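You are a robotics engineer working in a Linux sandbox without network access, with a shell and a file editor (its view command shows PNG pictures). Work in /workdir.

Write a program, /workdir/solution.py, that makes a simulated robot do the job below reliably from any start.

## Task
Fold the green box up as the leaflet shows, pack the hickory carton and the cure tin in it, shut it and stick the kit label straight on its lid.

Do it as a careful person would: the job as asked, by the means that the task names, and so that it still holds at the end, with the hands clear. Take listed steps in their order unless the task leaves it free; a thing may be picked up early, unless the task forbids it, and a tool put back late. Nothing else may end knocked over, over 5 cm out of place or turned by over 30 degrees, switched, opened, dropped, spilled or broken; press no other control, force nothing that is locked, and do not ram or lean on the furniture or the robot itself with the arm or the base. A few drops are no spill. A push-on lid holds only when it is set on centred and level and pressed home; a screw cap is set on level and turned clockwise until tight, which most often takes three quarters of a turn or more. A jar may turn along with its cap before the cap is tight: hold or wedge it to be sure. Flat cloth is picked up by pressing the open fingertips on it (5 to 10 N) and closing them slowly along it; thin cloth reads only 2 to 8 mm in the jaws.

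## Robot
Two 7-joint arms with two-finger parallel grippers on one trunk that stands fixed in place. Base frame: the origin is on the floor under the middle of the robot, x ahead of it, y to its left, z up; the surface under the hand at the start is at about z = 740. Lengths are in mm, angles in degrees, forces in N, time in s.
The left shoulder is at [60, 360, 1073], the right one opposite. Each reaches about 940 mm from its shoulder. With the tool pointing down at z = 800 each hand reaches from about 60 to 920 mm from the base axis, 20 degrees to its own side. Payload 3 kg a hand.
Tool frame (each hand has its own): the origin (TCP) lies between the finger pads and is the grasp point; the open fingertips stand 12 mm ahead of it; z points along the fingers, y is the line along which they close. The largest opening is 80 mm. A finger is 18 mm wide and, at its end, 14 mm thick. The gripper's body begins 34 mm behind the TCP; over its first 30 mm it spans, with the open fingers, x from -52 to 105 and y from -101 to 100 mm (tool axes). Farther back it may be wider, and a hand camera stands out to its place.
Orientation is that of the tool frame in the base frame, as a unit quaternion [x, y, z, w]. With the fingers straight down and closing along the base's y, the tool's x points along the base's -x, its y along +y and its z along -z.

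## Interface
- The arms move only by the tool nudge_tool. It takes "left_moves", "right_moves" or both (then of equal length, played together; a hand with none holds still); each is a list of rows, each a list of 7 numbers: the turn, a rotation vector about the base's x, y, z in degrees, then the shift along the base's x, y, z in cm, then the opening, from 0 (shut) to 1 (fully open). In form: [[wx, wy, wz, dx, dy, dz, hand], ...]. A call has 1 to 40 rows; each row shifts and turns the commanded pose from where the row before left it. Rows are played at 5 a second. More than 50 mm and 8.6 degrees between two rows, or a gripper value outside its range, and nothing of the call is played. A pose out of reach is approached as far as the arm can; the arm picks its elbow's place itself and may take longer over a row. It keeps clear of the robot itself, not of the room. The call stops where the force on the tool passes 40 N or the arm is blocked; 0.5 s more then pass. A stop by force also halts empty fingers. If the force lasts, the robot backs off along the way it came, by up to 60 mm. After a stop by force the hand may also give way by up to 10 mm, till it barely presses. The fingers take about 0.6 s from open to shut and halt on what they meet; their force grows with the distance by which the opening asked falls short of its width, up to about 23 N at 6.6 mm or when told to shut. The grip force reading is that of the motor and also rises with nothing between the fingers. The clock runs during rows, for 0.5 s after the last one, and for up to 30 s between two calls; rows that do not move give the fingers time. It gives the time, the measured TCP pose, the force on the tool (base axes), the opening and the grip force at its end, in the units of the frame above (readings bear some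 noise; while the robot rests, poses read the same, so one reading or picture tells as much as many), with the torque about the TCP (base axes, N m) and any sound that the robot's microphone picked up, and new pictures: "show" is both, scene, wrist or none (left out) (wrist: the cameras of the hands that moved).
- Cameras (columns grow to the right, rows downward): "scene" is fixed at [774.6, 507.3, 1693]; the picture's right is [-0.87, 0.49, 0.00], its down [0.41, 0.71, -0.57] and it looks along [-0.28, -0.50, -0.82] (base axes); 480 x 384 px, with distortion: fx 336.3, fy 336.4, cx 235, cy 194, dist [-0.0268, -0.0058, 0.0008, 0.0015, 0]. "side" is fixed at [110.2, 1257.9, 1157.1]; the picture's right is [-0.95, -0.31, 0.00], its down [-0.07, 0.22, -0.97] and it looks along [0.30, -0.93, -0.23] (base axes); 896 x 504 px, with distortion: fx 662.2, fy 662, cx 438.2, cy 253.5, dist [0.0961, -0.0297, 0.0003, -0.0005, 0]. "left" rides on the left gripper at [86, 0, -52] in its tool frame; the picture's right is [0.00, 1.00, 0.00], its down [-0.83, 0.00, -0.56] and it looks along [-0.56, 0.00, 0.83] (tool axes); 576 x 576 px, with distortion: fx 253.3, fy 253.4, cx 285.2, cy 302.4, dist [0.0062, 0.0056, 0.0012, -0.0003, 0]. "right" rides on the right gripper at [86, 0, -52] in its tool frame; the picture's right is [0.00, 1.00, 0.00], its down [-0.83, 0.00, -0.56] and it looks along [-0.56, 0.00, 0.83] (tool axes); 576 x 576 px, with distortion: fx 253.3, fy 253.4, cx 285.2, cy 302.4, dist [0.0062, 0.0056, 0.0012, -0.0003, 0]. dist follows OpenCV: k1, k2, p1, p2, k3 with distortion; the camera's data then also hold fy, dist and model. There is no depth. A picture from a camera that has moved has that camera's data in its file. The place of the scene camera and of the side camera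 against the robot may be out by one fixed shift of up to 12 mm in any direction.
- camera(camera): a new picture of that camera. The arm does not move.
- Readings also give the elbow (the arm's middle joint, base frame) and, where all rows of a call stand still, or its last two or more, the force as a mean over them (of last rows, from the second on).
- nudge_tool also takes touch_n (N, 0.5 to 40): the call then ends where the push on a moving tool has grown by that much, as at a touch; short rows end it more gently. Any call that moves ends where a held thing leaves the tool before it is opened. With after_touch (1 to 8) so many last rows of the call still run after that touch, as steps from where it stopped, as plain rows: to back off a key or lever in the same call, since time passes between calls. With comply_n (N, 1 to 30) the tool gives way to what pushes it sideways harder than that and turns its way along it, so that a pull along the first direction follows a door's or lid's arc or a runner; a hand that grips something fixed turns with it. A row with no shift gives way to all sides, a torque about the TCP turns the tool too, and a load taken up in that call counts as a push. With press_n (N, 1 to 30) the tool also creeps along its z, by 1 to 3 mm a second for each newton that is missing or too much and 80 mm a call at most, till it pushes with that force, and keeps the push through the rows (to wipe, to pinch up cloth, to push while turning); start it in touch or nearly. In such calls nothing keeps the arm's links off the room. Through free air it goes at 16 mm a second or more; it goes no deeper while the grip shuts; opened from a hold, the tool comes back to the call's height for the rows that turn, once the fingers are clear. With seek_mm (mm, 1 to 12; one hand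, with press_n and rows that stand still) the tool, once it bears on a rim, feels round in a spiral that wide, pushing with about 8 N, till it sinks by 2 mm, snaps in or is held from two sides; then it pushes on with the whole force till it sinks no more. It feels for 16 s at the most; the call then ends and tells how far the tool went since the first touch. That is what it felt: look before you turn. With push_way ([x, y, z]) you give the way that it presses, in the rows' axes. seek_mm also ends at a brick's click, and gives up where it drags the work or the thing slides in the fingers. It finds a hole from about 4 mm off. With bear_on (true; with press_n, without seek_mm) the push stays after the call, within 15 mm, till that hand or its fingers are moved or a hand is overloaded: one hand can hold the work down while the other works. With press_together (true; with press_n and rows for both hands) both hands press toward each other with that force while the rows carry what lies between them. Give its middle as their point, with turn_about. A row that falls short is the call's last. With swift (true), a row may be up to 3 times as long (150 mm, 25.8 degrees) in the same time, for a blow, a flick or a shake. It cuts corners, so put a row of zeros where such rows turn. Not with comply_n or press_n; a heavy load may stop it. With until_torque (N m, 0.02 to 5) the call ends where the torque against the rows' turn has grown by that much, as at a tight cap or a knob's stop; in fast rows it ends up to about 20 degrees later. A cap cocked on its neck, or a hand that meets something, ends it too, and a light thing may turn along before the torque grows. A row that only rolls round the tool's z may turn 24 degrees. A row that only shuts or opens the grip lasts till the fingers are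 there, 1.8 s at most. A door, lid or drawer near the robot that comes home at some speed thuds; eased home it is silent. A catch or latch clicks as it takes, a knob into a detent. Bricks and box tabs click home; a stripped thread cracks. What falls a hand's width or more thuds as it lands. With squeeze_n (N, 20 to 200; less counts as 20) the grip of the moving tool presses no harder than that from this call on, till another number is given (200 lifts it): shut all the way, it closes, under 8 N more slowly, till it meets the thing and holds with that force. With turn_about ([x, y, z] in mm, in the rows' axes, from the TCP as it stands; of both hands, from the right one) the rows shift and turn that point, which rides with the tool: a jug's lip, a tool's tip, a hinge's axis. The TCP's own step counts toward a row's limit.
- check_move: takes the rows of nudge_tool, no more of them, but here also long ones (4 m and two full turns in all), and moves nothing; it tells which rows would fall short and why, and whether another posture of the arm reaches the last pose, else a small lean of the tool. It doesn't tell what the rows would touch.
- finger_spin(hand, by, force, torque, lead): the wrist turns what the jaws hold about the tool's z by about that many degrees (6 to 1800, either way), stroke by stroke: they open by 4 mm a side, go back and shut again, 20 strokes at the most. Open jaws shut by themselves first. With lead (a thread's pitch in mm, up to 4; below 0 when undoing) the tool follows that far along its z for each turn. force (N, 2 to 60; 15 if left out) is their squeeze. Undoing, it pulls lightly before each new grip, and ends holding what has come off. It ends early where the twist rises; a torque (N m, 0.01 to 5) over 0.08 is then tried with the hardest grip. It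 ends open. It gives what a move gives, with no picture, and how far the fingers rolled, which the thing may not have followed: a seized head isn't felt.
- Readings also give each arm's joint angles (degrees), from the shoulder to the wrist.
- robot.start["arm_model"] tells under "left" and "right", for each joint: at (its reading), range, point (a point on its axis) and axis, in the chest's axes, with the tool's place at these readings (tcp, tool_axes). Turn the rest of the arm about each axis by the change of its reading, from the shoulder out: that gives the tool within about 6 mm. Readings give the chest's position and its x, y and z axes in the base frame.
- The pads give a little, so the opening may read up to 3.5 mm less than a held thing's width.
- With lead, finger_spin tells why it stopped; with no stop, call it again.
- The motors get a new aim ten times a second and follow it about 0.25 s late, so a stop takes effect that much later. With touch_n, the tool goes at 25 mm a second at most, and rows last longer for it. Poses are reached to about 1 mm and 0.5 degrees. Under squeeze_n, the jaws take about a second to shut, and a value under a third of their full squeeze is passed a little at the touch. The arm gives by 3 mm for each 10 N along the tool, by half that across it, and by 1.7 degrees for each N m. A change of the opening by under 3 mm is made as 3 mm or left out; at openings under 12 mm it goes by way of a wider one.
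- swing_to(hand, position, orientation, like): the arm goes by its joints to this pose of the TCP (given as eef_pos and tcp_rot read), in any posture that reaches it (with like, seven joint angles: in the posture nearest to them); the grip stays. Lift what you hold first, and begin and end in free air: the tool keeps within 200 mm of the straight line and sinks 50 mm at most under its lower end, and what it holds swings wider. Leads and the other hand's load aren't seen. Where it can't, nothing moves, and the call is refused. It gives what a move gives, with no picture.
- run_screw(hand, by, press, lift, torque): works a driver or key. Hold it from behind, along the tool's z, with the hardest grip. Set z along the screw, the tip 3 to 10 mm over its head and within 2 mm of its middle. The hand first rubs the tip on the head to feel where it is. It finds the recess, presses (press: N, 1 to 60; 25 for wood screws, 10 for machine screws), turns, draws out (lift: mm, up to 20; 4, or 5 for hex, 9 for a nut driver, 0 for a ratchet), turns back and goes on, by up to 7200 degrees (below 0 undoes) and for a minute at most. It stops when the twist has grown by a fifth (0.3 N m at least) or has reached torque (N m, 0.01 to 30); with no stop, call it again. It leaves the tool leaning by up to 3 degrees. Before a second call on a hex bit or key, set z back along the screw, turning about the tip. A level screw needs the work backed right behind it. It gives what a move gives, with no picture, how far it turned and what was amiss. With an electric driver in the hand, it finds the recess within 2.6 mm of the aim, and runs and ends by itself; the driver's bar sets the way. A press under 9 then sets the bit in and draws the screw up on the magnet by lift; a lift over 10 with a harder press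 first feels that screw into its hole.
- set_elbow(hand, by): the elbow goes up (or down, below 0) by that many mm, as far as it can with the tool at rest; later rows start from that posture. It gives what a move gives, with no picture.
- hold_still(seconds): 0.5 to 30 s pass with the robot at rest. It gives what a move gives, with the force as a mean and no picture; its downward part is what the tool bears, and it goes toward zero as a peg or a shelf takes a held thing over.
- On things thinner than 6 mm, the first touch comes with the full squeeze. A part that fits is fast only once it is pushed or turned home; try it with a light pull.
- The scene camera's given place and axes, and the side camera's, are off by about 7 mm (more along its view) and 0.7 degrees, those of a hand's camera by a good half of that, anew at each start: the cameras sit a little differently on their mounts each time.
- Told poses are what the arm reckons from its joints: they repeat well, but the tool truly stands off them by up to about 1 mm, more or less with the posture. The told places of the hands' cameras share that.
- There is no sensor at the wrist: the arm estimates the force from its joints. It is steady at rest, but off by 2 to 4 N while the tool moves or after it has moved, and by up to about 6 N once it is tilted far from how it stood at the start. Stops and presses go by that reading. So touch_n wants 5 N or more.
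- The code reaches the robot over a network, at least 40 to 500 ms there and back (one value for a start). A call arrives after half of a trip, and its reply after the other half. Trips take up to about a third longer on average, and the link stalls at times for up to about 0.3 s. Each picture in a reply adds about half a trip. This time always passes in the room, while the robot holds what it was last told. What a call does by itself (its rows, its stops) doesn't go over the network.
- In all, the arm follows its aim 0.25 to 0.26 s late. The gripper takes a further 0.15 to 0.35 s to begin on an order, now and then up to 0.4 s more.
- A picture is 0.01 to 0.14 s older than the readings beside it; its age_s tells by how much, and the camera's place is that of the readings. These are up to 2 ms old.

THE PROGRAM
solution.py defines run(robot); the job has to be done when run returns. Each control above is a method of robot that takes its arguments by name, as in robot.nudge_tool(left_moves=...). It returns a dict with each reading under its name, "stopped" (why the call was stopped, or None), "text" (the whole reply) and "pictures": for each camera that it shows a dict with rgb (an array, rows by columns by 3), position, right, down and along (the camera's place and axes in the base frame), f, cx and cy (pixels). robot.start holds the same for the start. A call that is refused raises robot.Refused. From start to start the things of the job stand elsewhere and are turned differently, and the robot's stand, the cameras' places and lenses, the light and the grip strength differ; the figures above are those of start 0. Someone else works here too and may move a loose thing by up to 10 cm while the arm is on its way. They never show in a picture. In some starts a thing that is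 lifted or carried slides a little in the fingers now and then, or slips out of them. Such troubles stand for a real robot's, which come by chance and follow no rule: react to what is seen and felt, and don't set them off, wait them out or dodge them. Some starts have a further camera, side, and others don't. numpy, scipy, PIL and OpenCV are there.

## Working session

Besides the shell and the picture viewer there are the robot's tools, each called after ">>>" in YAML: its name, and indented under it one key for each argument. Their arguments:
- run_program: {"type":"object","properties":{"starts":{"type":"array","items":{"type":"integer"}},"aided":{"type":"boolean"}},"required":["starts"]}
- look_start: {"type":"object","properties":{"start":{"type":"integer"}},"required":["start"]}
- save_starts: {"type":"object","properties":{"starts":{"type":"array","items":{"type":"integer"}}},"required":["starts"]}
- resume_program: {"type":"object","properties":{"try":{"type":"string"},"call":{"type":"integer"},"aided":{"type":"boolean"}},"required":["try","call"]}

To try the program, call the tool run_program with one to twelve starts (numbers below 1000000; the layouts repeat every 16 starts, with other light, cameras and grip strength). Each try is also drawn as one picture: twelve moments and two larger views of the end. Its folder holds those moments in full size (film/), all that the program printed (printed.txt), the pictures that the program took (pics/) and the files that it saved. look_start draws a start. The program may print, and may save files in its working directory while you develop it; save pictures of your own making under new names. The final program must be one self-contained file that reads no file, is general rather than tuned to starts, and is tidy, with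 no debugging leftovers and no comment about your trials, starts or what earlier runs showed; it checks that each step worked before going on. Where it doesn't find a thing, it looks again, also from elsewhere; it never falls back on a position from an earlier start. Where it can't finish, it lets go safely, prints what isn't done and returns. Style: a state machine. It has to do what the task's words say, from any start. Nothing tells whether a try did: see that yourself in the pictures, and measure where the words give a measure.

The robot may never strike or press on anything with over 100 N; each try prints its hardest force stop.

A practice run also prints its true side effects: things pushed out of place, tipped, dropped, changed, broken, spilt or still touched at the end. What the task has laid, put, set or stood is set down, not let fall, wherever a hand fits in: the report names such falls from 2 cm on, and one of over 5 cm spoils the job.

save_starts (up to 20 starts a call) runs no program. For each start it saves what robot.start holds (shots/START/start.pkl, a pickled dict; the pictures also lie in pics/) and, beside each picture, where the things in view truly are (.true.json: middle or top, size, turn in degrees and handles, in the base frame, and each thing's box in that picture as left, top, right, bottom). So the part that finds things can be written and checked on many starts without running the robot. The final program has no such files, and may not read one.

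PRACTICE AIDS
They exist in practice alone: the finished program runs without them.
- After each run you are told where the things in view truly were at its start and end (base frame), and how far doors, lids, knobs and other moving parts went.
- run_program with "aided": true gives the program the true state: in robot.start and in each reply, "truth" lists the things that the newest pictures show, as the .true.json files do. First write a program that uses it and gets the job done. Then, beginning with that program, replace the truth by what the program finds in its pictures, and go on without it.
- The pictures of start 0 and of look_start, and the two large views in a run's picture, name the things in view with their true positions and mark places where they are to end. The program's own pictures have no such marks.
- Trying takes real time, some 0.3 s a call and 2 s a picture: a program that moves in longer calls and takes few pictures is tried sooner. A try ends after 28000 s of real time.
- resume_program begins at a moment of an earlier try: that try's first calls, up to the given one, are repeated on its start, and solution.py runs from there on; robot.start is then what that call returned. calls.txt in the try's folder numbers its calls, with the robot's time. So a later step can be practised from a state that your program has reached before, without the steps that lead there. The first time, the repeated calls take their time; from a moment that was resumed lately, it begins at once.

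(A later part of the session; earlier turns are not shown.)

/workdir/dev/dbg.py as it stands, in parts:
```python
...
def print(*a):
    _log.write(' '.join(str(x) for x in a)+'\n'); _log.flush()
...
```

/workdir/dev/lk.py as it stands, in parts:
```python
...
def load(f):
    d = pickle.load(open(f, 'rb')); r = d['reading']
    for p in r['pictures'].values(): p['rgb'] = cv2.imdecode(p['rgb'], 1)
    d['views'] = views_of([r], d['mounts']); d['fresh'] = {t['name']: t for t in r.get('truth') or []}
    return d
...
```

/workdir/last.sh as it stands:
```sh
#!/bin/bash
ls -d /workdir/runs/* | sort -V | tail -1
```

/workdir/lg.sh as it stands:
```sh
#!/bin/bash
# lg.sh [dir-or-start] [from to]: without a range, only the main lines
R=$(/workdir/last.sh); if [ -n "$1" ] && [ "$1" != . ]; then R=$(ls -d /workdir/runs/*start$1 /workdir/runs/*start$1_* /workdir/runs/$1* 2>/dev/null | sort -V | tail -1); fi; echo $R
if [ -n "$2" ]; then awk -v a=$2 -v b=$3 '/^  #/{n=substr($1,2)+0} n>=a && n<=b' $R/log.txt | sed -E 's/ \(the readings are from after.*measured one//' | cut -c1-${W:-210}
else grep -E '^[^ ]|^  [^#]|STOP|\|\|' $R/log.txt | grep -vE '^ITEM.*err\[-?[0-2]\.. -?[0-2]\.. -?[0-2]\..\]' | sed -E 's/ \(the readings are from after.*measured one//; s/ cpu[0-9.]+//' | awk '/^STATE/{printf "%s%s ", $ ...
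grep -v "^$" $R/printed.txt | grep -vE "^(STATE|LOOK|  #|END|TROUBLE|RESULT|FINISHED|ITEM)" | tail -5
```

```bash
cd /workdir; python3 - <<'E'
import pickle,glob
for r in ('133','140'):
  for f in sorted(glob.glob('runs/110_start%s/look*.pkl'%r))[-9:]:
    d=pickle.load(open(f,'rb'));T=d['truth']
    print(f,[(k[10:],round(v['now'],1)) for k,v in T.items() if 'outer' in k], [t['name'][10:] for t in d['reading'].get('truth',[]) if 'outer' in t['name']])
E
W=260 ./lg.sh 140 192 236
```

```text
runs/110_start133/look138.pkl [('right outer wall', 0.3), ('left outer wall', 0.6)] []
runs/110_start133/look148.pkl [('right outer wall', 0.1), ('left outer wall', 0.4)] []
runs/110_start133/look164.pkl [('right outer wall', 0.4), ('left outer wall', 39.9)] ['left outer wall']
runs/110_start133/look180.pkl [('right outer wall', 38.1), ('left outer wall', 38.0)] ['left outer wall']
runs/110_start133/look204.pkl [('right outer wall', 89.6), ('left outer wall', 38.0)] ['right outer wall']
runs/110_start133/look226.pkl [('right outer wall', 89.7), ('left outer wall', 18.3)] ['right outer wall']
runs/110_start133/look240.pkl [('right outer wall', 89.6), ('left outer wall', 40.8)] ['right outer wall', 'left outer wall']
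runs/110_start133/look253.pkl [('right outer wall', 89.7), ('left outer wall', 35.5)] ['right outer wall']
runs/110_start133/look266.pkl [('right outer wall', 89.6), ('left outer wall', 14.7)] ['right outer wall']
runs/110_start140/look156.pkl [('left outer wall', 0.3), ('right outer wall', 0.4)] []
runs/110_start140/look173.pkl [('left outer wall', 0.4), ('right outer wall', 0.2)] []
runs/110_start140/look189.pkl [('left outer wall', 39.9), ('right outer wall', 0.6)] ['left outer wall']
runs/110_start140/look205.pkl [('left outer wall', 38.4), ('right outer wall', 39.2)] ['left outer wall']
runs/110_start140/look224.pkl [('left outer wall', 38.3), ('right outer wall', 89.6)] ['right outer wall']
runs/110_start140/look245.pkl [('left outer wall', 21.4), ('right outer wall', 89.6)] ['right outer wall']
runs/110_start140/look259.pkl [('left outer wall', 35.8), ('right outer wall', 89.6)] ['right outer wall']
runs/110_start140/look272.pkl [('left outer wall', 13.0), ('right outer wall', 89.6)] ['right outer wall']
runs/110_start140/look285.pkl [('left outer wall', 13.8), ('right outer wall', 89.6)] ['right outer wall']
/workdir/runs/110_start140
  #192 pinch_front_wall:1037 t=466 | l[-60.0 -67.0 42.4] F[0 -0 0] g56.1 J[7 17 17 150 22 10 -89][8 -8 12 124 24 59 -82] ## F=86 B=52 lid=8 LO=40 Lfe=82 Lbe=72 Rfe=81 Rbe=79 box[-1 -0] y-0
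  #193 pinch:1011 t=468 | l[-60.1 -66.7 42.5] F[1 -0 1] g2.8 J[7 17 17 150 22 10 -89][8 -8 12 124 24 59 -82] ## F=90 B=52 lid=8 LO=39 Lfe=86 Lbe=72 Rfe=81 Rbe=79 box[-1 -0] y-0
  #194 carry_box:1044 t=468 | l[-60.0 -67.2 46.3] F[-0 -0 -1] g2.8 J[6 17 18 150 23 11 -89][8 -8 12 124 24 59 -82] ## F=88 B=52 lid=8 LO=39 Lfe=84 Lbe=72 Rfe=81 Rbe=79 box[-1 -0] y-0 tilt1
  #195 carry_box:1046 t=470 | l[-60.0 -66.2 46.8] F[-0 0 1] g2.8 J[-6 14 19 154 26 12 -102][8 -8 12 124 24 59 -82] ## F=88 B=52 lid=8 LO=39 Lfe=84 Lbe=72 Rfe=81 Rbe=79 box[-1 1] y0 tilt2
  #196 carry_box:1047 t=472 | l[-60.4 -66.2 42.8] F[1 -1 4] g2.8 J[-6 15 19 154 26 11 -102][8 -8 12 124 24 59 -82] ## F=90 B=52 lid=8 LO=39 Lfe=86 Lbe=72 Rfe=81 Rbe=79 box[-1 1] y0
  #197 raise_side_flap:1184 t=476 | r[243.5 -33.6 39.4] F[0 -1 -1] g79.7 ## F=90 B=52 LO=39 Lfe=86 Lbe=72 Rfe=81 box[-1 0] y0
  #198 raise_side_flap:1186 t=477 | l[-59.4 -54.6 94.4] F[1 0 0] g2.8 ## F=67 LO=39 Lfe=82 Lbe=72 Rfe=81 Rbe=79 box[1 6] y0 tilt23
  #199 raise_side_flap:1187 t=478 | r[195.0 -35.4 40.0] F[-1 -2 -1] g79.7 ## F=67 LO=39 Lfe=82 Lbe=72 Rfe=81 Rbe=79 box[0 7] y0 tilt23
  #200 raise_side_flap:1188 t=480 | l[-60.4 -66.5 42.5] F[-1 -1 5] g2.8 J[-6 15 20 154 26 11 -103][16 32 22 126 88 22 -50] ## F=90 LO=38 Lfe=86 Lbe=72 RO=9 RT=4 RI=4 Rfe=81 Rbe=79 box[-1 0] y0
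  #201 raise_side_flap:1189 t=482 | l[-60.5 -66.3 42.5] F[1 -2 10] g2.8 J[-6 15 19 154 25 11 -102][16 32 22 126 88 22 -50] ## F=90 LO=38 Lfe=86 Lbe=72 RO=9 RT=4 RI=4 Rfe=81 Rbe=79 box[-1 0] y0
  #202 raise_side_flap:1190 t=485 | r[60.9 -6.0 130.0] F[1 -1 1] g80.0 ## F=90 LO=38 Lfe=86 Lbe=72 RO=88 RT=7 RI=6 box[-2 2] y0
  #203 raise_side_flap:1191 t=487 | r[195.4 -23.0 168.6] F[-1 -2 -1] g79.7 ## F=90 B=53 LO=38 Lfe=86 Lbe=72 RO=39 Rfe=86 box[-2 1] y0
  #204 unpinch:1019 t=491 | l[-218.3 -101.5 128.7] F[0 1 0] g45.3 J[-19 -7 7 160 21 31 -120][24 13 14 131 57 28 -13] ## LO=38 Lfe=82 Lbe=72 RO=39 Rfe=81 Rbe=79 box[-2 1] y0
STATE raise_sides #204 t=491
  #205 snap:1455 t=495 | l[-249.7 19.4 359.4] F[-0 -1 1] g80.0 | r[249.9 19.2 359.6] F[-1 -1 -0] g79.7 ## LO=38 Lfe=82 Lbe=72 Rbe=79 box[-2 1] y0
LOOK #205 q=0.74 [522 206 -90] cpu0.4 err[0.5 -0.7 -0.2] F=85 B=53 lid=7 LO=40 Lfe=87(82) Lbe=75(72) RO=41 Rbe=83(79)
STATE roll_right #205 t=495
  #206 hold_by_tuck:1263 t=499 | l[-29.8 185.9 195.8] F[0 1 -0] g63.9 ## B=53 lid=8 LO=38 Lfe=82 Lbe=72 Rbe=79 box[-1 -0] y0
  #207 pinch:1011 t=500 | l[-30.1 186.0 196.4] F[-1 1 2] g2.8 ## B=52 lid=10 tk=10 LO=38 Lfe=82 Lbe=72 Rbe=79 box[-2 4] y-1 tilt2
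  #208 hold_by_tuck:1267 t=503 | l[-29.8 98.4 226.0] F[-0 0 -1] g2.8 ## B=73 lid=11 tk=2 LO=38 Lfe=82 Lbe=72 Rbe=79 box[0 -3] y0
  #209 hold_by_tuck:1268 t=505 | l[-29.6 99.1 225.7] F[-0 1 7] g2.8 ## B=72 lid=12 tk=2 LO=38 Lfe=82 Lbe=72 Rbe=79 box[0 -2] y0
  #210 curl_side_flap:1215 t=509 | r[241.5 -27.1 53.6] F[6 -3 7] g40.9 J[-7 13 20 116 -5 55 -75][24 26 12 133 25 16 11] ## B=71 lid=15 Lbe=72 RO=41 Rfe=81 Rbe=79 box[-4 -0] y-1
  #211 curl_side_flap:1216 t=511 | r[142.6 -28.3 106.3] F[0 -2 1] g41.9 ## F=82 B=70 lid=15 RO=87 RT=5 RI=4 Rbe=88 box[-2 -1] y0
  #212 curl_side_flap:1217 t=512 | r[103.0 -27.8 89.1] F[-0 -2 3] g41.9 ## F=82 B=70 lid=15 RO=92 RT=37 RI=14 Rfe=100 Rbe=98 box[-2 -1] y0
  #213 roll:1692 t=515 | l[-30.3 38.1 225.5] F[-4 -0 8] g2.8 ## F=82 B=84 lid=18 RT=41 RI=13 box[-2 -1] y0
  #214 seat_side_wall:1231 t=518 | r[90.5 -27.6 35.1] F[-2 -2 3] g41.9 ## F=84 B=84 lid=18 RI=48 box[-1 -1] y0
  #215 play:1229 t=520 | r[104.9 -27.7 29.1] F[-1 -3 1] g14.3 ## F=85 B=84 lid=18 RT=70 RI=107 box[-1 -0] y0
  #216 play:1229 t=522 | r[105.0 -27.7 28.6] F[-1 -0 2] g9.6 STOP: stopped in row 4 (right hand): the held thing left the tool; the commanded pose is now the measured one ## F=85 B=84 lid=18 RT=72 RI=108 box[-1 -0] y0
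  #217 seat_side_wall:1239 t=524 | r[104.3 -27.3 22.1] F[4 -7 20] g10.2 || heard: click, click ## F=88 B=85 lid=17 RT=81 RI=98 box[-1 -0] y0
  #218 play:1229 t=525 | r[104.8 -27.6 22.1] F[-2 -1 9] g14.3 ## F=88 B=86 lid=16 RT=82 RI=97 box[-1 -0] y0
  #219 seat_side_wall:1241 t=527 | r[103.5 -27.4 21.2] F[0 -4 16] g14.3 ## F=88 B=86 lid=16 RT=88 box[-1 -0] y0
  #220 roll:1699 t=530 | l[-30.1 115.5 223.1] F[0 3 6] g2.8 ## F=88 B=85 lid=-10 RT=88 box[-1 -0] y0
  #221 leave_side_wall:1248 t=532 | r[105.9 -28.3 23.4] F[-1 -1 0] g28.2 ## F=88 B=85 lid=-10 box[-1 -0] y0
  #222 leave_side_wall:1249 t=534 | r[220.0 -40.0 169.5] F[-1 -3 1] g28.2 ## B=85 lid=-10 Lbe=73 box[-1 -0] y0
  #223 unpinch:1019 t=538 | l[-229.7 127.4 303.4] F[1 0 -1] g44.6 ## F=88 B=85 lid=-8 box[-1 -0] y0
STATE roll_right #223 t=538
  #224 snap:1455 t=542 | l[-250.2 20.3 359.2] F[0 -0 0] g79.4 | r[249.6 19.4 360.0] F[-1 -1 -1] g80.0 ## lid=-8 Lfe=82 Lbe=73 box[-1 -0] y0
LOOK #224 q=0.66 [522 207 -90] cpu0.6 err[0.2 0.1 -0.4] F=88 B=85 lid=-8 LO=26 Lfe=87(82) Lbe=77(73)
STATE roll_left #224 t=542
  #225 pinch_front_wall:1034 t=546 | r[59.9 -69.4 81.8] F[-1 -1 1] g56.1 ## F=88 B=85 lid=-8 Lfe=82 Lbe=73 box[0 -0] y0
  #226 pinch_front_wall:1036 t=548 | r[59.9 -66.0 42.2] F[-1 -2 0] g56.1 ## F=88 B=85 lid=-8 Lfe=82 Lbe=73 box[0 -0] y0
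  #227 pinch_front_wall:1037 t=549 | r[59.9 -66.0 42.4] F[-1 -2 0] g56.1 ## F=88 B=85 lid=-8 Lfe=82 Lbe=73 box[0 -0] y0
  #228 pinch:1011 t=550 | r[60.1 -66.3 42.6] F[-2 -1 2] g2.8 ## F=89 B=85 lid=-7 Lfe=82 Lbe=73 box[0 -0] y0
  #229 carry_box:1044 t=551 | r[60.3 -66.8 45.3] F[-2 -2 -0] g2.8 ## F=89 B=85 lid=-7 Lfe=82 Lbe=73 box[1 -1] y0 tilt1
  #230 carry_box:1046 t=553 | r[59.3 -66.2 45.7] F[-1 -2 -1] g2.8 ## F=89 B=85 lid=-7 Lfe=82 Lbe=73 box[-1 -1] y0 tilt1
  #231 carry_box:1047 t=554 | r[59.4 -66.6 43.2] F[-2 -2 0] g2.8 J[-27 -8 8 121 21 74 -116][44 30 3 125 17 18 -60] ## F=89 B=85 lid=-7 Lfe=82 Lbe=73 box[0 0] y0
  #232 roll:1687 t=556 | r[59.3 -66.5 42.4] F[-3 -1 9] g2.8 J[-27 -8 8 121 21 74 -116][44 30 3 125 17 18 -59] ## F=89 B=86 lid=-7 Lfe=82 Lbe=73 box[-1 0] y0
  #233 curl_side_flap:1215 t=560 | l[-240.2 -27.7 51.9] F[0 0 1] g41.5 ## F=90 LO=21 Lfe=82 Lbe=73 box[-1 0] y0
  #234 curl_side_flap:1216 t=562 | l[-142.6 -28.2 106.5] F[-0 0 1] g41.5 ## F=90 LO=21 Lfe=82 Lbe=73 box[-1 0] y0
  #235 curl_side_flap:1217 t=564 | l[-105.1 -27.5 87.9] F[-0 -0 1] g41.5 ## F=90 LO=21 Lfe=82 Lbe=73 box[-1 0] y0
  #236 seat_side_wall:1231 t=566 | l[-91.9 -27.9 34.4] F[-2 0 0] g41.5 J[16 20 2 144 -3 16 21][44 30 3 125 17 18 -60] ## F=90 LO=21 Lfe=84 Lbe=73 box[-1 0] y0
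```

```bash
cd /workdir; cat dev/lk.py; python3 dev/lk.py runs/110_start140/look205.pkl runs/110_start140/look224.pkl
```

```text
"""lk.py look.pkl [refit]: overlay of a saved look"""
exec(open('/workdir/dev/off.py').read())
NAMES = {'front': 'front wall', 'back': 'back wall', 'lid': 'lid', 'tuck': 'tuck flap', 'outer': 'outer wall', 'rim': 'wall top', 'inner': 'inner wall', 'front ear': 'front ear', 'back ear': 'back ear', 'wing': 'lid wing'}
SH = {'front': 'F', 'back': 'B', 'lid': 'lid', 'tuck': 'tk', 'outer': 'O', 'rim': 'T', 'inner': 'I', 'front ear': 'fe', 'back ear': 'be', 'wing': 'w'}
tn = lambda c: 'green box '+(NAMES[c] if isinstance(c, str) else HAND[c[1]]+' '+NAMES[c[0]])
sh = lambda c: SH[c] if isinstance(c, str) else HAND[c[1]][0].upper()+SH[c[0]]
def load(f):
    d = pickle.load(open(f, 'rb')); r = d['reading']
    for p in r['pictures'].values(): p['rgb'] = cv2.imdecode(p['rgb'], 1)
    d['views'] = views_of([r], d['mounts']); d['fresh'] = {t['name']: t for t in r.get('truth') or []}
    return d
def true_box(d):
    b = Box(d['result']); T = d['fresh']
    if 'green box' in T: b.state[:3] = (*T['green box']['centre'][:2], T['green box']['yaw'])
    for c in SLOT:
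        if tn(c) in T: b[c] = T[tn(c)]['now']
    return b
def show(b, d):
    t = true_box(d); e = b.pose-t.pose
    return 'err[%.1f %.1f %.1f] ' % (e[0], e[1], wrap(e[2]))+' '.join('%s=%.0f' % (sh(c), b[c])+('(%.0f)' % t[c] if abs(t[c]-b[c]) > 3 else '') for c in SLOT if abs(t[c]-b[c]) > 3 or c in d['worked'])
def crop(v, b, size=600):
    im = overlay(v, b, 576); px = v.project(np.vstack(b.hulls())); lo, hi = np.nanmin(px, 0), np.nanmax(px, 0); c = (lo+hi)/2; r = max(hi-lo)/2+15
    return cv2.warpAffine(im, np.array([[1, 0, r-c[0]], [0, 1, r-c[1]]])*size/(2*r), (size, size), flags=cv2.INTER_CUBIC)
if __name__ == '__main__':
    ims = []
    for f in [a for a in sys.argv[1:] if a.endswith('.pkl')]:
        d = load(f); b = Box(d['result'])
        if 'refit' in sys.argv: b = Box(d['prior']); b.firm = d.get('firm', set()); print('q=%.2f' % follow_box(b, d['views'], d['worked']), end=' ')
        if 'true' in sys.argv: b = true_box(d)
        print(f[-25:], show(b, d)); ims += [crop(v, b) for v in d['views']]
    save(ims, 2 if len(ims) <= 4 else 4)
/110_start140/look205.pkl err[0.5 -0.7 -0.2] Lfe=87(82) Lbe=75(72) RO=41 RI=-2(1) Rbe=83(79)
/110_start140/look224.pkl err[0.2 0.1 -0.4] lid=-8 LI=-2(1) Lfe=87(82) Lbe=77(73) RO=88
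```

View /workdir/tmp/a.png

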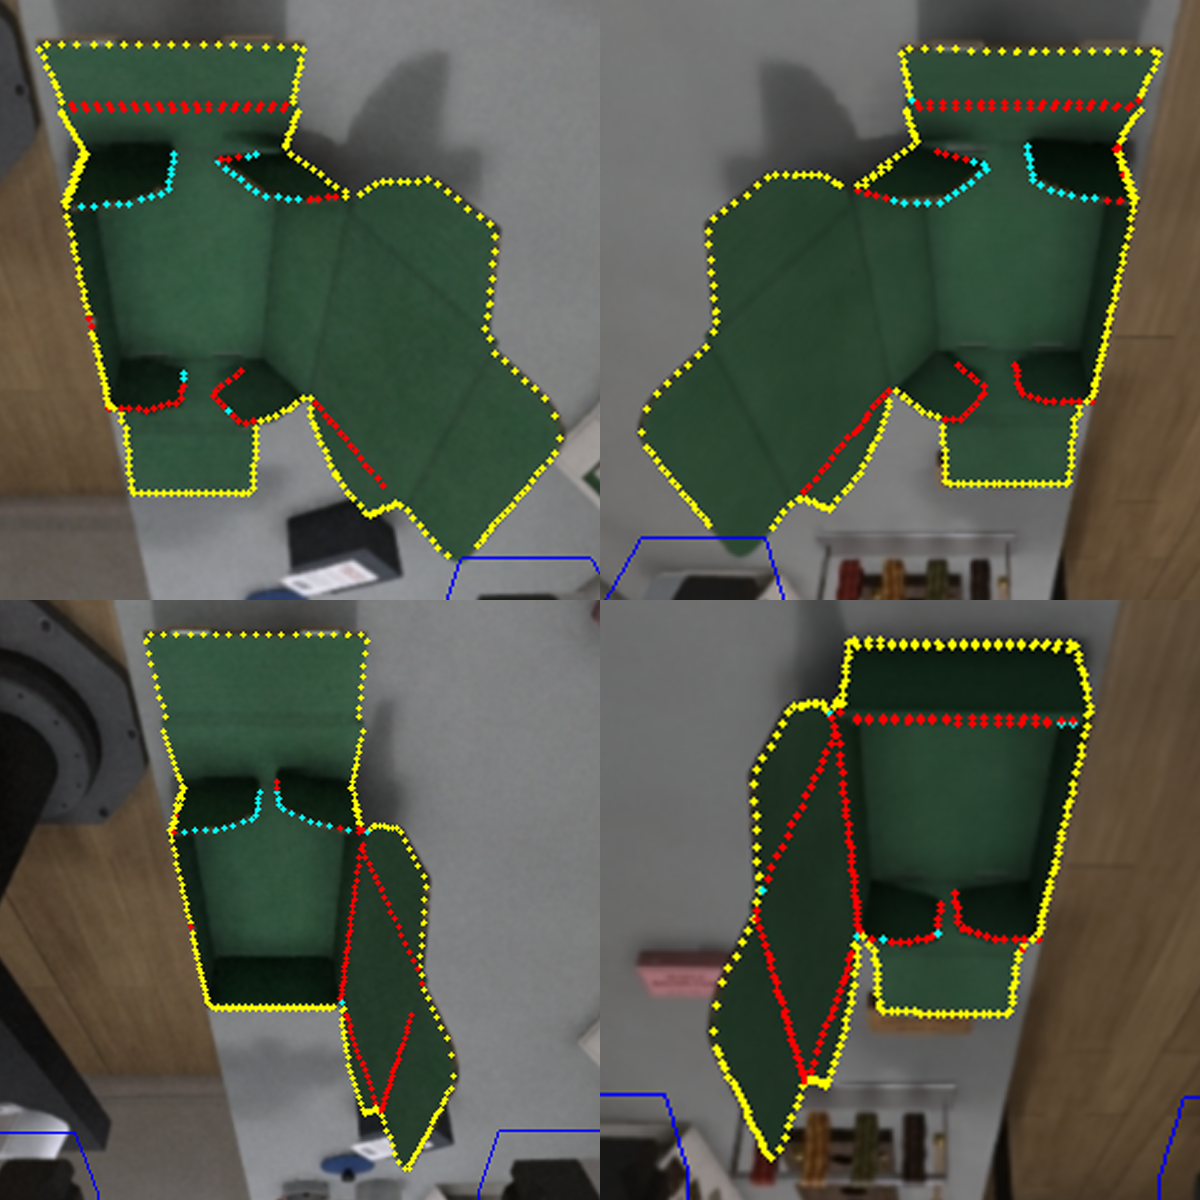

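```bash
cd /workdir; for s in 133 140; do grep -E 'fold_back_ear|fold_front_ear' runs/110_start$s/log.txt | sed -E 's/ J\[[^]]*\]\[[^]]*\]//' | cut -c1-200; done; grep -hE 'fold_back_ear' runs/107*/log.txt | sed -E 's/ J\[[^]]*\]\[[^]]*\]//' | cut -c1-200
```

```text
  #117 fold_back_ear:1158 t=268 | l[-155.0 64.8 29.3] F[1 -1 1] g69.6 ## F=90 Lfe=-24 Rfe=-23 box[1 -0] y0
  #118 fold_back_ear:1159 t=273 | l[-30.5 61.2 75.6] F[0 -1 1] g69.6 ## F=90 B=51 lid=9 Lbe=144 Rfe=-23 box[1 -0] y0
  #119 fold_back_ear:1160 t=276 | l[-113.5 10.1 137.7] F[1 -1 -1] g69.6 ## F=90 Lfe=-24 Lbe=72 Rfe=-23 box[1 -0] y0
  #120 fold_front_ear:1170 t=278 | l[-123.5 -114.9 41.8] F[2 -3 1] g0.0 ## F=90 B=50 Lfe=-24 Rfe=-23 box[1 -0] y0
  #121 fold_front_ear:1171 t=283 | l[-66.8 -35.7 41.8] F[-0 -1 -1] g0.0 ## F=90 B=50 Lfe=157 Lbe=72 Rfe=-23 box[1 -0] y0
  #122 fold_front_ear:1172 t=286 | l[-159.3 -25.3 121.6] F[0 -1 -2] g0.0 ## F=90 Lfe=80 Lbe=72 Rfe=-23 box[0 0] y0
  #134 fold_back_ear:1158 t=313 | r[154.7 70.8 18.6] F[3 1 -2] g69.6 ## F=90 Lfe=80 Lbe=72 Rfe=-23 box[0 1] y0
  #135 fold_back_ear:1159 t=320 | r[40.7 68.3 82.9] F[2 0 0] g69.6 STOP: stopped in row 25 (left hand): the arm was blocked (arm near the other arm); the commanded pose is now the measured one ## F=90
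  #144 fold_front_ear:1170 t=346 | r[124.0 -114.9 42.0] F[1 -1 0] g0.0 ## F=90 B=53 Lfe=80 Lbe=72 Rfe=-23 box[-2 1] y1
  #145 fold_front_ear:1171 t=351 | r[67.4 -36.0 41.5] F[3 2 -1] g0.0 ## F=89 B=53 Lfe=80 Lbe=72 Rfe=160 Rbe=75 box[-3 2] y1
  #146 fold_front_ear:1172 t=353 | r[159.7 -25.3 122.3] F[1 -0 -0] g0.0 ## F=89 Lfe=80 Lbe=72 Rfe=81 Rbe=75 box[-2 2] y1
  #149 fold_back_ear:1158 t=350 | l[-154.9 64.3 29.5] F[-0 0 2] g70.1 ## F=90 Lfe=-23 Rfe=-23 box[1 1] y0
  #150 fold_back_ear:1159 t=355 | l[-30.0 61.8 76.3] F[-1 -1 2] g70.1 ## F=90 B=51 lid=9 Lbe=143 Rfe=-23 box[2 2] y-1
  #151 fold_back_ear:1160 t=358 | l[-113.9 10.0 137.1] F[1 -1 1] g70.1 ## F=90 Lfe=-23 Lbe=72 Rfe=-23 box[1 1] y0
  #152 fold_front_ear:1170 t=360 | l[-123.4 -115.0 42.4] F[0 -0 1] g0.0 ## F=90 B=51 Lfe=-23 Rfe=-23 box[1 1] y0
  #153 fold_front_ear:1171 t=365 | l[-66.0 -36.8 42.8] F[-1 1 0] g0.0 ## F=90 B=51 Lfe=161 Lbe=72 Rfe=-23 box[2 1] y0
  #154 fold_front_ear:1172 t=367 | l[-160.4 -24.5 121.2] F[-1 -1 1] g0.0 ## F=90 Lfe=82 Lbe=72 Rfe=-23 box[1 1] y0
  #166 fold_back_ear:1158 t=395 | r[154.5 69.0 19.0] F[-0 -2 -1] g70.1 ## F=90 Lfe=82 Lbe=72 Rfe=-23 box[-1 0] y0
  #167 fold_back_ear:1159 t=402 | r[31.0 74.2 75.6] F[1 -2 -1] g70.1 ## F=89 B=51 lid=8 Lfe=82 Lbe=72 Rbe=151 box[-1 1] y0
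  #168 fold_back_ear:1160 t=405 | r[113.9 24.7 141.8] F[-0 -2 0] g70.1 ## F=90 Lfe=82 Lbe=72 Rfe=-23 Rbe=79 box[-1 0] y0
  #169 fold_front_ear:1170 t=408 | r[122.8 -115.8 41.7] F[-1 -1 0] g0.0 ## F=89 B=51 Lfe=82 Lbe=72 Rfe=-23 box[-1 0] y0
  #170 fold_front_ear:1171 t=412 | r[66.0 -36.6 42.0] F[-1 -1 -1] g0.0 ## F=89 B=51 Lfe=82 Lbe=72 Rfe=160 Rbe=79 box[-1 1] y0
  #171 fold_front_ear:1172 t=415 | r[159.7 -24.9 122.0] F[-1 -1 -1] g0.0 ## F=89 Lfe=82 Lbe=72 Rfe=81 Rbe=79 box[-1 1] y0
  #91 fold_back_ear:1139 t=208 | l[-155.1 64.5 29.6] F[1 0 1] g70.0 ## F=90 B=63 Lfe=-25 Rfe=-24 box[2 -0] y0
  #92 fold_back_ear:1140 t=213 | l[-30.7 60.8 76.1] F[-2 0 1] g70.0 ## F=90 B=50 lid=9 Lbe=142 Rfe=-24 box[2 -0] y0
  #93 fold_back_ear:1141 t=216 | l[-113.5 10.6 136.8] F[2 2 -2] g70.0 ## F=90 B=50 Lfe=-25 Lbe=72 Rfe=-24 box[1 -0] y0
  #107 fold_back_ear:1139 t=252 | r[155.7 70.1 18.0] F[3 3 2] g69.8 ## F=90 Lfe=81 Lbe=72 Rfe=-24 box[0 1] y0
  #108 fold_back_ear:1140 t=259 | r[31.4 76.3 74.4] F[6 4 3] g69.8 ## F=90 B=51 lid=8 Lfe=81 Lbe=72 Rbe=153 box[-1 2] y1
  #109 fold_back_ear:1141 t=262 | r[113.2 26.2 143.0] F[2 3 3] g69.8 ## F=90 B=50 Lfe=81 Lbe=72 Rfe=-24 Rbe=78 box[0 2] y0
  #95 fold_back_ear:1139 t=255 | l[-155.3 63.1 30.3] F[1 1 0] g69.4 ## F=90 B=66 Lfe=-27 Rfe=-25 box[0 1] y0
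  #96 fold_back_ear:1140 t=261 | l[-31.0 59.8 76.2] F[1 -1 0] g69.8 ## F=90 B=54 lid=10 Lbe=142 Rfe=-25 box[1 1] y0
  #97 fold_back_ear:1141 t=264 | l[-113.8 9.4 136.3] F[2 1 -2] g69.4 ## F=90 B=54 Lfe=-27 Lbe=73 Rfe=-25 box[0 1] y0
  #111 fold_back_ear:1139 t=304 | r[155.1 68.7 20.5] F[1 1 0] g69.4 ## F=90 Lfe=83 Lbe=73 Rfe=-25 box[-0 -1] y0
  #112 fold_back_ear:1140 t=312 | r[39.5 65.1 82.5] F[1 1 1] g69.4 STOP: stopped in row 25 (left hand): the arm was blocked (arm near the other arm); the commanded pose is now the measured one ## F=90
```

```bash
cd /workdir; cat dev/dry.py; cat dev/kin.py | sed -n 1,111p; cat dev/ed.py
```

```text
"""dry run from a saved survey: ideal robot with min-norm joint tracking; vision replaced by what the job expects"""
import sys, os, pickle, numpy as np, glob, zlib, base64, linecache, re
sys.path.insert(0, '/workdir/dev'); from stub import Stub; import kin
os.chdir('/workdir/tmp'); G = {}
SRC = ''.join(open('/workdir/src/'+f).read() for f in sorted(os.listdir('/workdir/src'))); LINES = SRC.split('\n')
exec(compile(SRC, 'sol', 'exec'), G); globals().update(G)
np.set_printoptions(precision=0, suppress=True, linewidth=250, formatter={'float': lambda x: '%.0f' % x})
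k = int(sys.argv[1]); f = [f for f in sorted(glob.glob('/workdir/runs/*/state00[1-9].bin')) if int(re.search(r'start(\d+)', f)[1]) % 16 == k][-1]
d = pickle.loads(zlib.decompress(base64.b64decode(open(f).read()))); r = Stub(k); job = Job(r); N = {i.name: i for i in ITEMS}
job.box = Box(d['box']); job.label = Label(d['label'][:3], d['label'][3]); job.room = Room.__new__(Room); job.room.distance = d['room'].astype(float)
job.lies = {N[n]: Lie(*l) for n, l in d['lies'].items()}; job.edge = d['edge']
def snap(self, paths, step=45):
    self.arms.both({s: p+[STILL]*2 for s, p in paths.items()}, step=45, angle=8.4); return []
Job.snap = snap
G['follow_box'] = lambda *a, **k: 1; G['fit_edges'] = lambda *a, **k: sys._getframe(1).f_code.co_name != 'stick_label'; PK = []; G['lies_in_box'] = lambda item, *a: job.visits[job.pack] > 1+ITEMS.index(item)
G['find_item'] = lambda item, views, *a, **k: job.lies[item] if len(a) < 2 else None
if os.path.exists('/workdir/dev/dry_x.py'): exec(open('/workdir/dev/dry_x.py').read())
Arms.force = lambda self, side: vec(0, 0, 0) if 'idle =' in LINES[sys._getframe(1).f_lineno-1] else vec(0, -8, 0)
def stack():
    f = sys._getframe(2); names = []
    while f: names.append(f.f_code.co_name); f = f.f_back
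    return [n for n in names if n not in ('both', 'one', 'sided', 'press', 'snap', 'nudge_tool', 'play', 'drive', 'g', '<module>', 'run')]
def hook(s, l, rr, kw):
    names = stack(); s.r['text'] = 'click' if 'seat_side_wall' in names and 'press_n' in kw else ''
    if 'ease_in' in names or 'place_blank' in names: s.r['stopped'] = None
    if 'pick' in names and s.r['left_finger_gap'] < 70: s.r['left_finger_gap'] += 4.5
    for h, m in (('left', l), ('right', rr)):
        if m and 'pinch' in names: s.r[h+'_finger_gap'] = 3
        s.r[h+'_joint angles'] = list(Q[h][0])
NEAR = {}; Q = {h: kin.track(h, np.array(r.start[h+'_eef_pos']), Rotation.from_quat(r.start[h+'_tcp_rot']), np.array(r.start[h+'_joint angles'])) for h in HAND.values()}
def rowhook(old, l, rr):
    n = stack(); name = n[0]+('<'+n[1] if n[0] in ('hold_down', 'pinch', 'unpinch', 'look', 'pinch_front_wall', 'hold_by_tuck', 'carry_box', 'press_on_lid') else '')
    P = {h: [np.array(old[h+'_eef_pos']), Rotation.from_quat(old[h+'_tcp_rot']), old[h+'_finger_gap']] for h in ('left', 'right')}
    e = NEAR.setdefault(name, dict(hands=999, arm=999, joint=99, j='', j3=0, err=0))
    for i in range(len(l or rr)):
        for h, m in (('left', l), ('right', rr)):
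            if not m: continue
            P[h] = [P[h][0]+10*np.array(m[i][3:6]), Rotation.from_rotvec(m[i][:3], degrees=True)*P[h][1], 80*m[i][6]]
            if any(m[i][:6]):
                Q[h] = q, err, mar, _ = kin.track(h, P[h][0], P[h][1], Q[h][0], 6); e['err'] = max(e['err'], err)
                if os.environ.get('TRACE') and os.environ['TRACE'] in name and i % 3 == 0: print(name, r.n, h[0], P[h][0], q, '%.0f' % err)
                if mar.min() < e['joint']: e['joint'] = mar.min(); e['j'] = '%s j%d' % (h[0], mar.argmin()+1)
                if abs(q[2]) > abs(e['j3']): e['j3'] = q[2]; e['q'] = h[0]+str(q)
        T = [(p+R.apply([0, 0, 12]), R, g) for p, R, g in P.values()]
        e['arm'] = min(e['arm'], kin.bodydist(T[0], Q['right'][3]), kin.bodydist(T[1], Q['left'][3]))
        if 'hands' in sys.argv and np.linalg.norm(T[0][0]-T[1][0]) < 260 and i % 2 == 0: e['hands'] = min(e['hands'], kin.handhand(*T)[0])
def swing_to(hand, position, orientation, like):
    q = np.array(like)
    for _ in range(6): q[0] += q[2]-like[2]; q[2] = like[2]; Q[hand] = kin.track(hand, np.array(position), Rotation.from_quat(orientation), q, 30); q = Q[hand][0].copy()
    r.r = dict(r.r); r.r[hand+'_joint angles'] = list(q); r.swings += 1; return r.r
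def check_move(**kw):
    (key, rows), = kw.items(); h = key[:-6]; p, R, q = np.array(r.r[h+'_eef_pos']), Rotation.from_quat(r.r[h+'_tcp_rot']), Q[h][0]
    for w in rows:
        for _ in range(10): p = p+np.array(w[3:6]); R = Rotation.from_rotvec(np.array(w[:3])/10, degrees=True)*R; q, err, mar, _ = kin.track(h, p, R, q, 10)
        if err > 3: return {'text': ''}
    return {'text': 'every row is in reach'}
r.rowhook = rowhook; r.hook = hook; r.swing_to = swing_to; r.check_move = check_move; r.swings = 0
for n, f in list(vars(Job).items()):
    if callable(f) and (f.__doc__ or 'A')[0].islower() and not n.startswith('_'):
        def g(self, f=f, n=n):
            if 'v' in sys.argv: print(n, r.n, '%.0f' % r.r['time_s'], self.box.pose, [l.pose for l in self.lies.values()] if n == 'clear_table' else '')
            return f(self)
        g.__name__ = n; g.__doc__ = f.__doc__; setattr(Job, n, g)
job.run(job.clear_table); print('layout', k, 'calls', r.n, 'rows', r.rows, 'swings', r.swings, 'time %.0f' % r.r['time_s'])
for n, e in NEAR.items():
    if e['hands'] < 15 or e['arm'] < 105 or e['joint'] < 5 or abs(e['j3']) > 60 or e['err'] > 3: print('  %-30s hands %3.0f arm %3.0f margin %.0f %s err %.0f %s' % (n, e['hands'], e['arm'], e['joint'], e['j'], e['err'], e['q'] if abs(e['j3']) > 60 else ''))
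"""offline arm + hand + box model"""
import numpy as np, pickle
from scipy.spatial.transform import Rotation as Rot
np.set_printoptions(precision=1, suppress=True, linewidth=200)
A = lambda *a: np.array(a if len(a) > 1 else a[0], float)
unit = lambda v: A(v)/np.linalg.norm(v)
def frame(z, x):
    z = unit(z); x = A(x); x = unit(x - z*(x@z)); return Rot.from_matrix(np.c_[x, np.cross(z, x), z])
def rot(axis, deg): return Rot.from_rotvec(unit(axis)*deg, degrees=True)
X, Y, Z = np.eye(3)
sind = lambda a: np.sin(np.radians(a)); cosd = lambda a: np.cos(np.radians(a))
M = pickle.load(open('/workdir/shots/13/start.pkl','rb'))['arm_model']
def rod(a, t):
    K = np.array([[0,-a[2],a[1]],[a[2],0,-a[0]],[-a[1],a[0],0]]); return np.eye(3)+np.sin(t)*K+(1-np.cos(t))*K@K
def fk(h, q):
    m = M[h]; R = np.eye(3); p = np.zeros(3); ax = []; pts = []
    for i in range(7):
        a = unit(m['axis'][i]); o = A(m['point'][i]); ax.append(R@a); pts.append(R@o+p+A(0,0,1073))
        Q = rod(a, np.radians(q[i]-m['at'][i])); p = p+R@(o-Q@o); R = R@Q
    return R@A(m['tcp'])+p+A(0,0,1073), R@A(m['tool_axes']).T, A(ax), A(pts)
def ik(h, p, R, q0=None, n=60):
    m = M[h]; lim = A(m['range']); q = A(m['at'] if q0 is None else q0); mid = lim.mean(1); half = (lim[:,1]-lim[:,0])/2
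    for k in range(n):
        t, Q, ax, pts = fk(h, q)
        e = np.r_[(p-t)/300, Rot.from_matrix(R.as_matrix()@Q.T).as_rotvec()]
        J = np.vstack([np.cross(ax, t-pts).T/300, ax.T])
        Ji = J.T@np.linalg.inv(J@J.T+1e-3*np.eye(6))
        g = -((q-mid)/half)**7*0.5; g[2] -= q[2]/400
        dq = Ji@e+(np.eye(7)-np.linalg.pinv(J)@J)@g*(k < n-10)
        dq *= min(1, 0.3/np.abs(dq).max()) if np.abs(dq).max() else 1
        q = np.clip(q+np.degrees(dq), lim[:,0], lim[:,1])
    t, Q, ax, pts = fk(h, q)
    err = np.linalg.norm(p-t)+5*np.degrees(Rot.from_matrix(R.as_matrix()@Q.T).magnitude())
    mar = np.minimum(q-lim[:,0], lim[:,1]-q); mar[3] = min(q[3]-27, 174-q[3])
    return q, err, mar, pts
def cuboid(x, y, z, s=6):
    g = [np.linspace(a, b, max(2, int((b-a)/s)+1)) for a, b in (x, y, z)]
    P = np.stack(np.meshgrid(*g, indexing='ij'), -1); m = np.zeros(P.shape[:3], bool)
    m[[0,-1]] = 1; m[:,[0,-1]] = 1; m[:,:,[0,-1]] = 1
    return P[m]
def cyl(r, z0, z1):
    return A([[r*np.cos(a), r*np.sin(a), z] for a in np.linspace(0, 2*np.pi, 40) for z in np.arange(z0, z1, 8)])
def hand(gap):
    """point clouds, tool axes from the fingertips' middle"""
    return {'f+': cuboid((-9,9),(gap/2,gap/2+14),(-46,0),4), 'f-': cuboid((-9,9),(-gap/2-14,-gap/2),(-46,0),4),
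      'body': cuboid((-31,31),(-101,100),(-112,-46)), 'block': cuboid((-52,-31),(-17,17),(-112,-54)),
      'cam': np.r_[cuboid((80,106),(-14,14),(-80,-50)), cuboid((31,86),(-6,6),(-100,-75))], 'wrist': cyl(50,-290,-112)}
PAN = {'floor': (None, None, None, [(-108,-66.6),(108,-66.6),(108,66.6),(-108,66.6)]),
 'F': ('floor', (0,-66.6), -X, [(-105,-66.6),(105,-66.6),(105,-131.6),(-105,-131.6)]),
 'B': ('floor', (0,66.6), X, [(-105,66.6),(105,66.6),(105,131.6),(-105,131.6)]),
 'lid': ('B', (0,131.6), X, [(-97,131.6),(97,131.6),(97,261),(-97,261)]),
 'tuck': ('lid', (0,261), X, [(-95,261),(95,261),(95,300),(80,320),(-80,320),(-95,300)])}
for s, n in ((-1,'L'),(1,'R')):
    m = lambda P: [(s*u, v) for u, v in P]
    PAN[n+'O'] = ('floor', (s*108.2,0), -s*Y, m([(108.2,-68),(173.3,-68),(173.3,68),(108.2,68)]))
    PAN[n+'T'] = (n+'O', (s*173.3,0), -s*Y, m([(173.3,-66),(180.1,-66),(180.1,66),(173.3,66)]))
    PAN[n+'I'] = (n+'T', (s*180.1,0), -s*Y, m([(180.1,-64),(243,-61),(243,61),(180.1,64)]))
    PAN[n+'Fe'] = ('F', (s*105,0), -s*Y, m([(105,-70),(168,-70),(168,-118),(156,-128),(105,-130)]))
    PAN[n+'Be'] = ('B', (s*105,0), -s*Y, m([(105,70),(168,70),(168,118),(156,128),(105,130)]))
    PAN[n+'w'] = ('lid', (s*97,0), -s*Y, m([(97,133),(120,141),(143,164),(154,190),(154,235),(97,255)]))
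def panels(ang):
    T = {}
    for n, (par, o, ax, poly) in PAN.items():
        if par is None: T[n] = (np.eye(3), np.zeros(3)); continue
        R, p = T[par]; o = A(o[0], o[1], 1.5); Q = rod(ax, np.radians(ang.get(n, 0))); T[n] = (R@Q, p+R@(o-Q@o))
    return T
def pdist(P, poly):
    """distance of points (flat frame) from the 3 mm slab"""
    poly = A(poly); a = poly; b = np.roll(poly, -1, 0); d = b-a; q = P[:,None,:2]-a
    t = np.clip((q*d).sum(-1)/(d*d).sum(-1), 0, 1); e = np.linalg.norm(q-t[...,None]*d, axis=-1).min(1)
    cr = d[:,0]*q[...,1]-d[:,1]*q[...,0]; ins = (cr >= 0).all(1) | (cr <= 0).all(1)
    return np.hypot(np.where(ins, 0, e), P[:,2]-1.5)-1.5
def clear(tip, R, gap, ang, lim=12, skip=()):
    out = []; T = panels(ang)
    for k, C in hand(gap).items():
        P = R.apply(C)+tip
        if P[:,2].min() < lim and k[0] != 'f': out.append('%s-table %.0f' % (k, P[:,2].min()))
        for n, (Q, p) in T.items():
            if k[0] == 'f' and n in skip: continue
            d = pdist((P-p)@Q, PAN[n][3]).min()
            if d < lim: out.append('%s-%s %.0f' % (k, n, d))
    return out
def handhand(a, b):
    from scipy.spatial import cKDTree
    P, Q = [R.apply(np.vstack(list(hand(g).values())))+t for t, R, g in (a, b)]
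    return cKDTree(P).query(Q)[0].min(), np.linalg.norm(a[0]-a[1].apply([0,0,219])-b[0]+b[1].apply([0,0,219]))
def reach(h, path, x, y, yaw):
    """worst error and joint margin over a path of (tip, R) in the box frame"""
    B = rot(Z, yaw); q = None; worst = (99, 0); E = 0; zmin = 999
    for w in path:
        tip, R = w[:2]
        q, err, mar, pts = ik(h, B.apply(tip-R.apply([0,0,12]))+A(x,y,740), B*R, q, 80 if q is None else 25)
        E = max(E, err); worst = min(worst, (mar.min(), mar.argmin()+1)); zmin = min(zmin, pts[4,2]-740)
    return 'err%.0f m%.0f(j%d) wz%.0f' % (E, *worst, zmin)
def track(h, p, R, q, n=4):
    lim = A(M[h]['range']); Rm = R.as_matrix()
    for k in range(n):
        t, Q, ax, pts = fk(h, q)
        e = np.r_[(p-t)/300, Rot.from_matrix(Rm@Q.T).as_rotvec()]
        if np.abs(e).max() < 2e-3: break
        J = np.vstack([np.cross(ax, t-pts).T/300, ax.T])
        dq = J.T@np.linalg.solve(J@J.T+2e-3*np.eye(6), e); q = np.clip(q+np.degrees(dq), lim[:,0], lim[:,1])
    t, Q, ax, pts = fk(h, q); mar = np.minimum(q-lim[:,0], lim[:,1]-q); mar[3] = min(q[3]-27, 174-q[3])
    return q, np.linalg.norm(p-t)+3*np.degrees(Rot.from_matrix(Rm@Q.T).magnitude()), mar, np.vstack([pts[[3, 5, 6]], t-Q[:,2]*45])
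def armdist(a, b):
    t = np.linspace(0, 1, 10)[:, None]; P, Q = [np.vstack([c[i]+t*(c[i+1]-c[i]) for i in range(3)]) for c in (a, b)]
    D = np.linalg.norm(P[:,None]-Q[None], axis=-1); i, j = np.unravel_index(D.argmin(), D.shape); return D.min(), i/10, j/10
_BODY = A([(x, y, z) for x in (-31, 31) for y in (-100, -50, 0, 50, 100) for z in (-112, -46)])
def bodydist(T, c):
    t = np.linspace(0, 1, 12)[:, None]; P = np.vstack([c[i]+t*(c[i+1]-c[i]) for i in range(2)])
    return np.linalg.norm(P[:,None]-(T[1].apply(_BODY)+T[0])[None], axis=-1).min()
def sub(f, a, b, n=1):
    f='/workdir/src/'+[x for x in __import__('os').listdir('/workdir/src') if x[0]==f][0] if len(f)==1 else f
    s=open(f).read(); assert s.count(a)==n, (f,a,s.count(a)); open(f,'w').write(s.replace(a,b))
def cut(f, a, b, new):
    """replace from the start of a up to (not including) b"""
    f='/workdir/src/'+[x for x in __import__('os').listdir('/workdir/src') if x[0]==f][0] if len(f)==1 else f
    s=open(f).read(); assert s.count(a)==1, (f,a,s.count(a)); i=s.index(a); j=s.index(b,i+1) if b else len(s); open(f,'w').write(s[:i]+new+s[j:])
```

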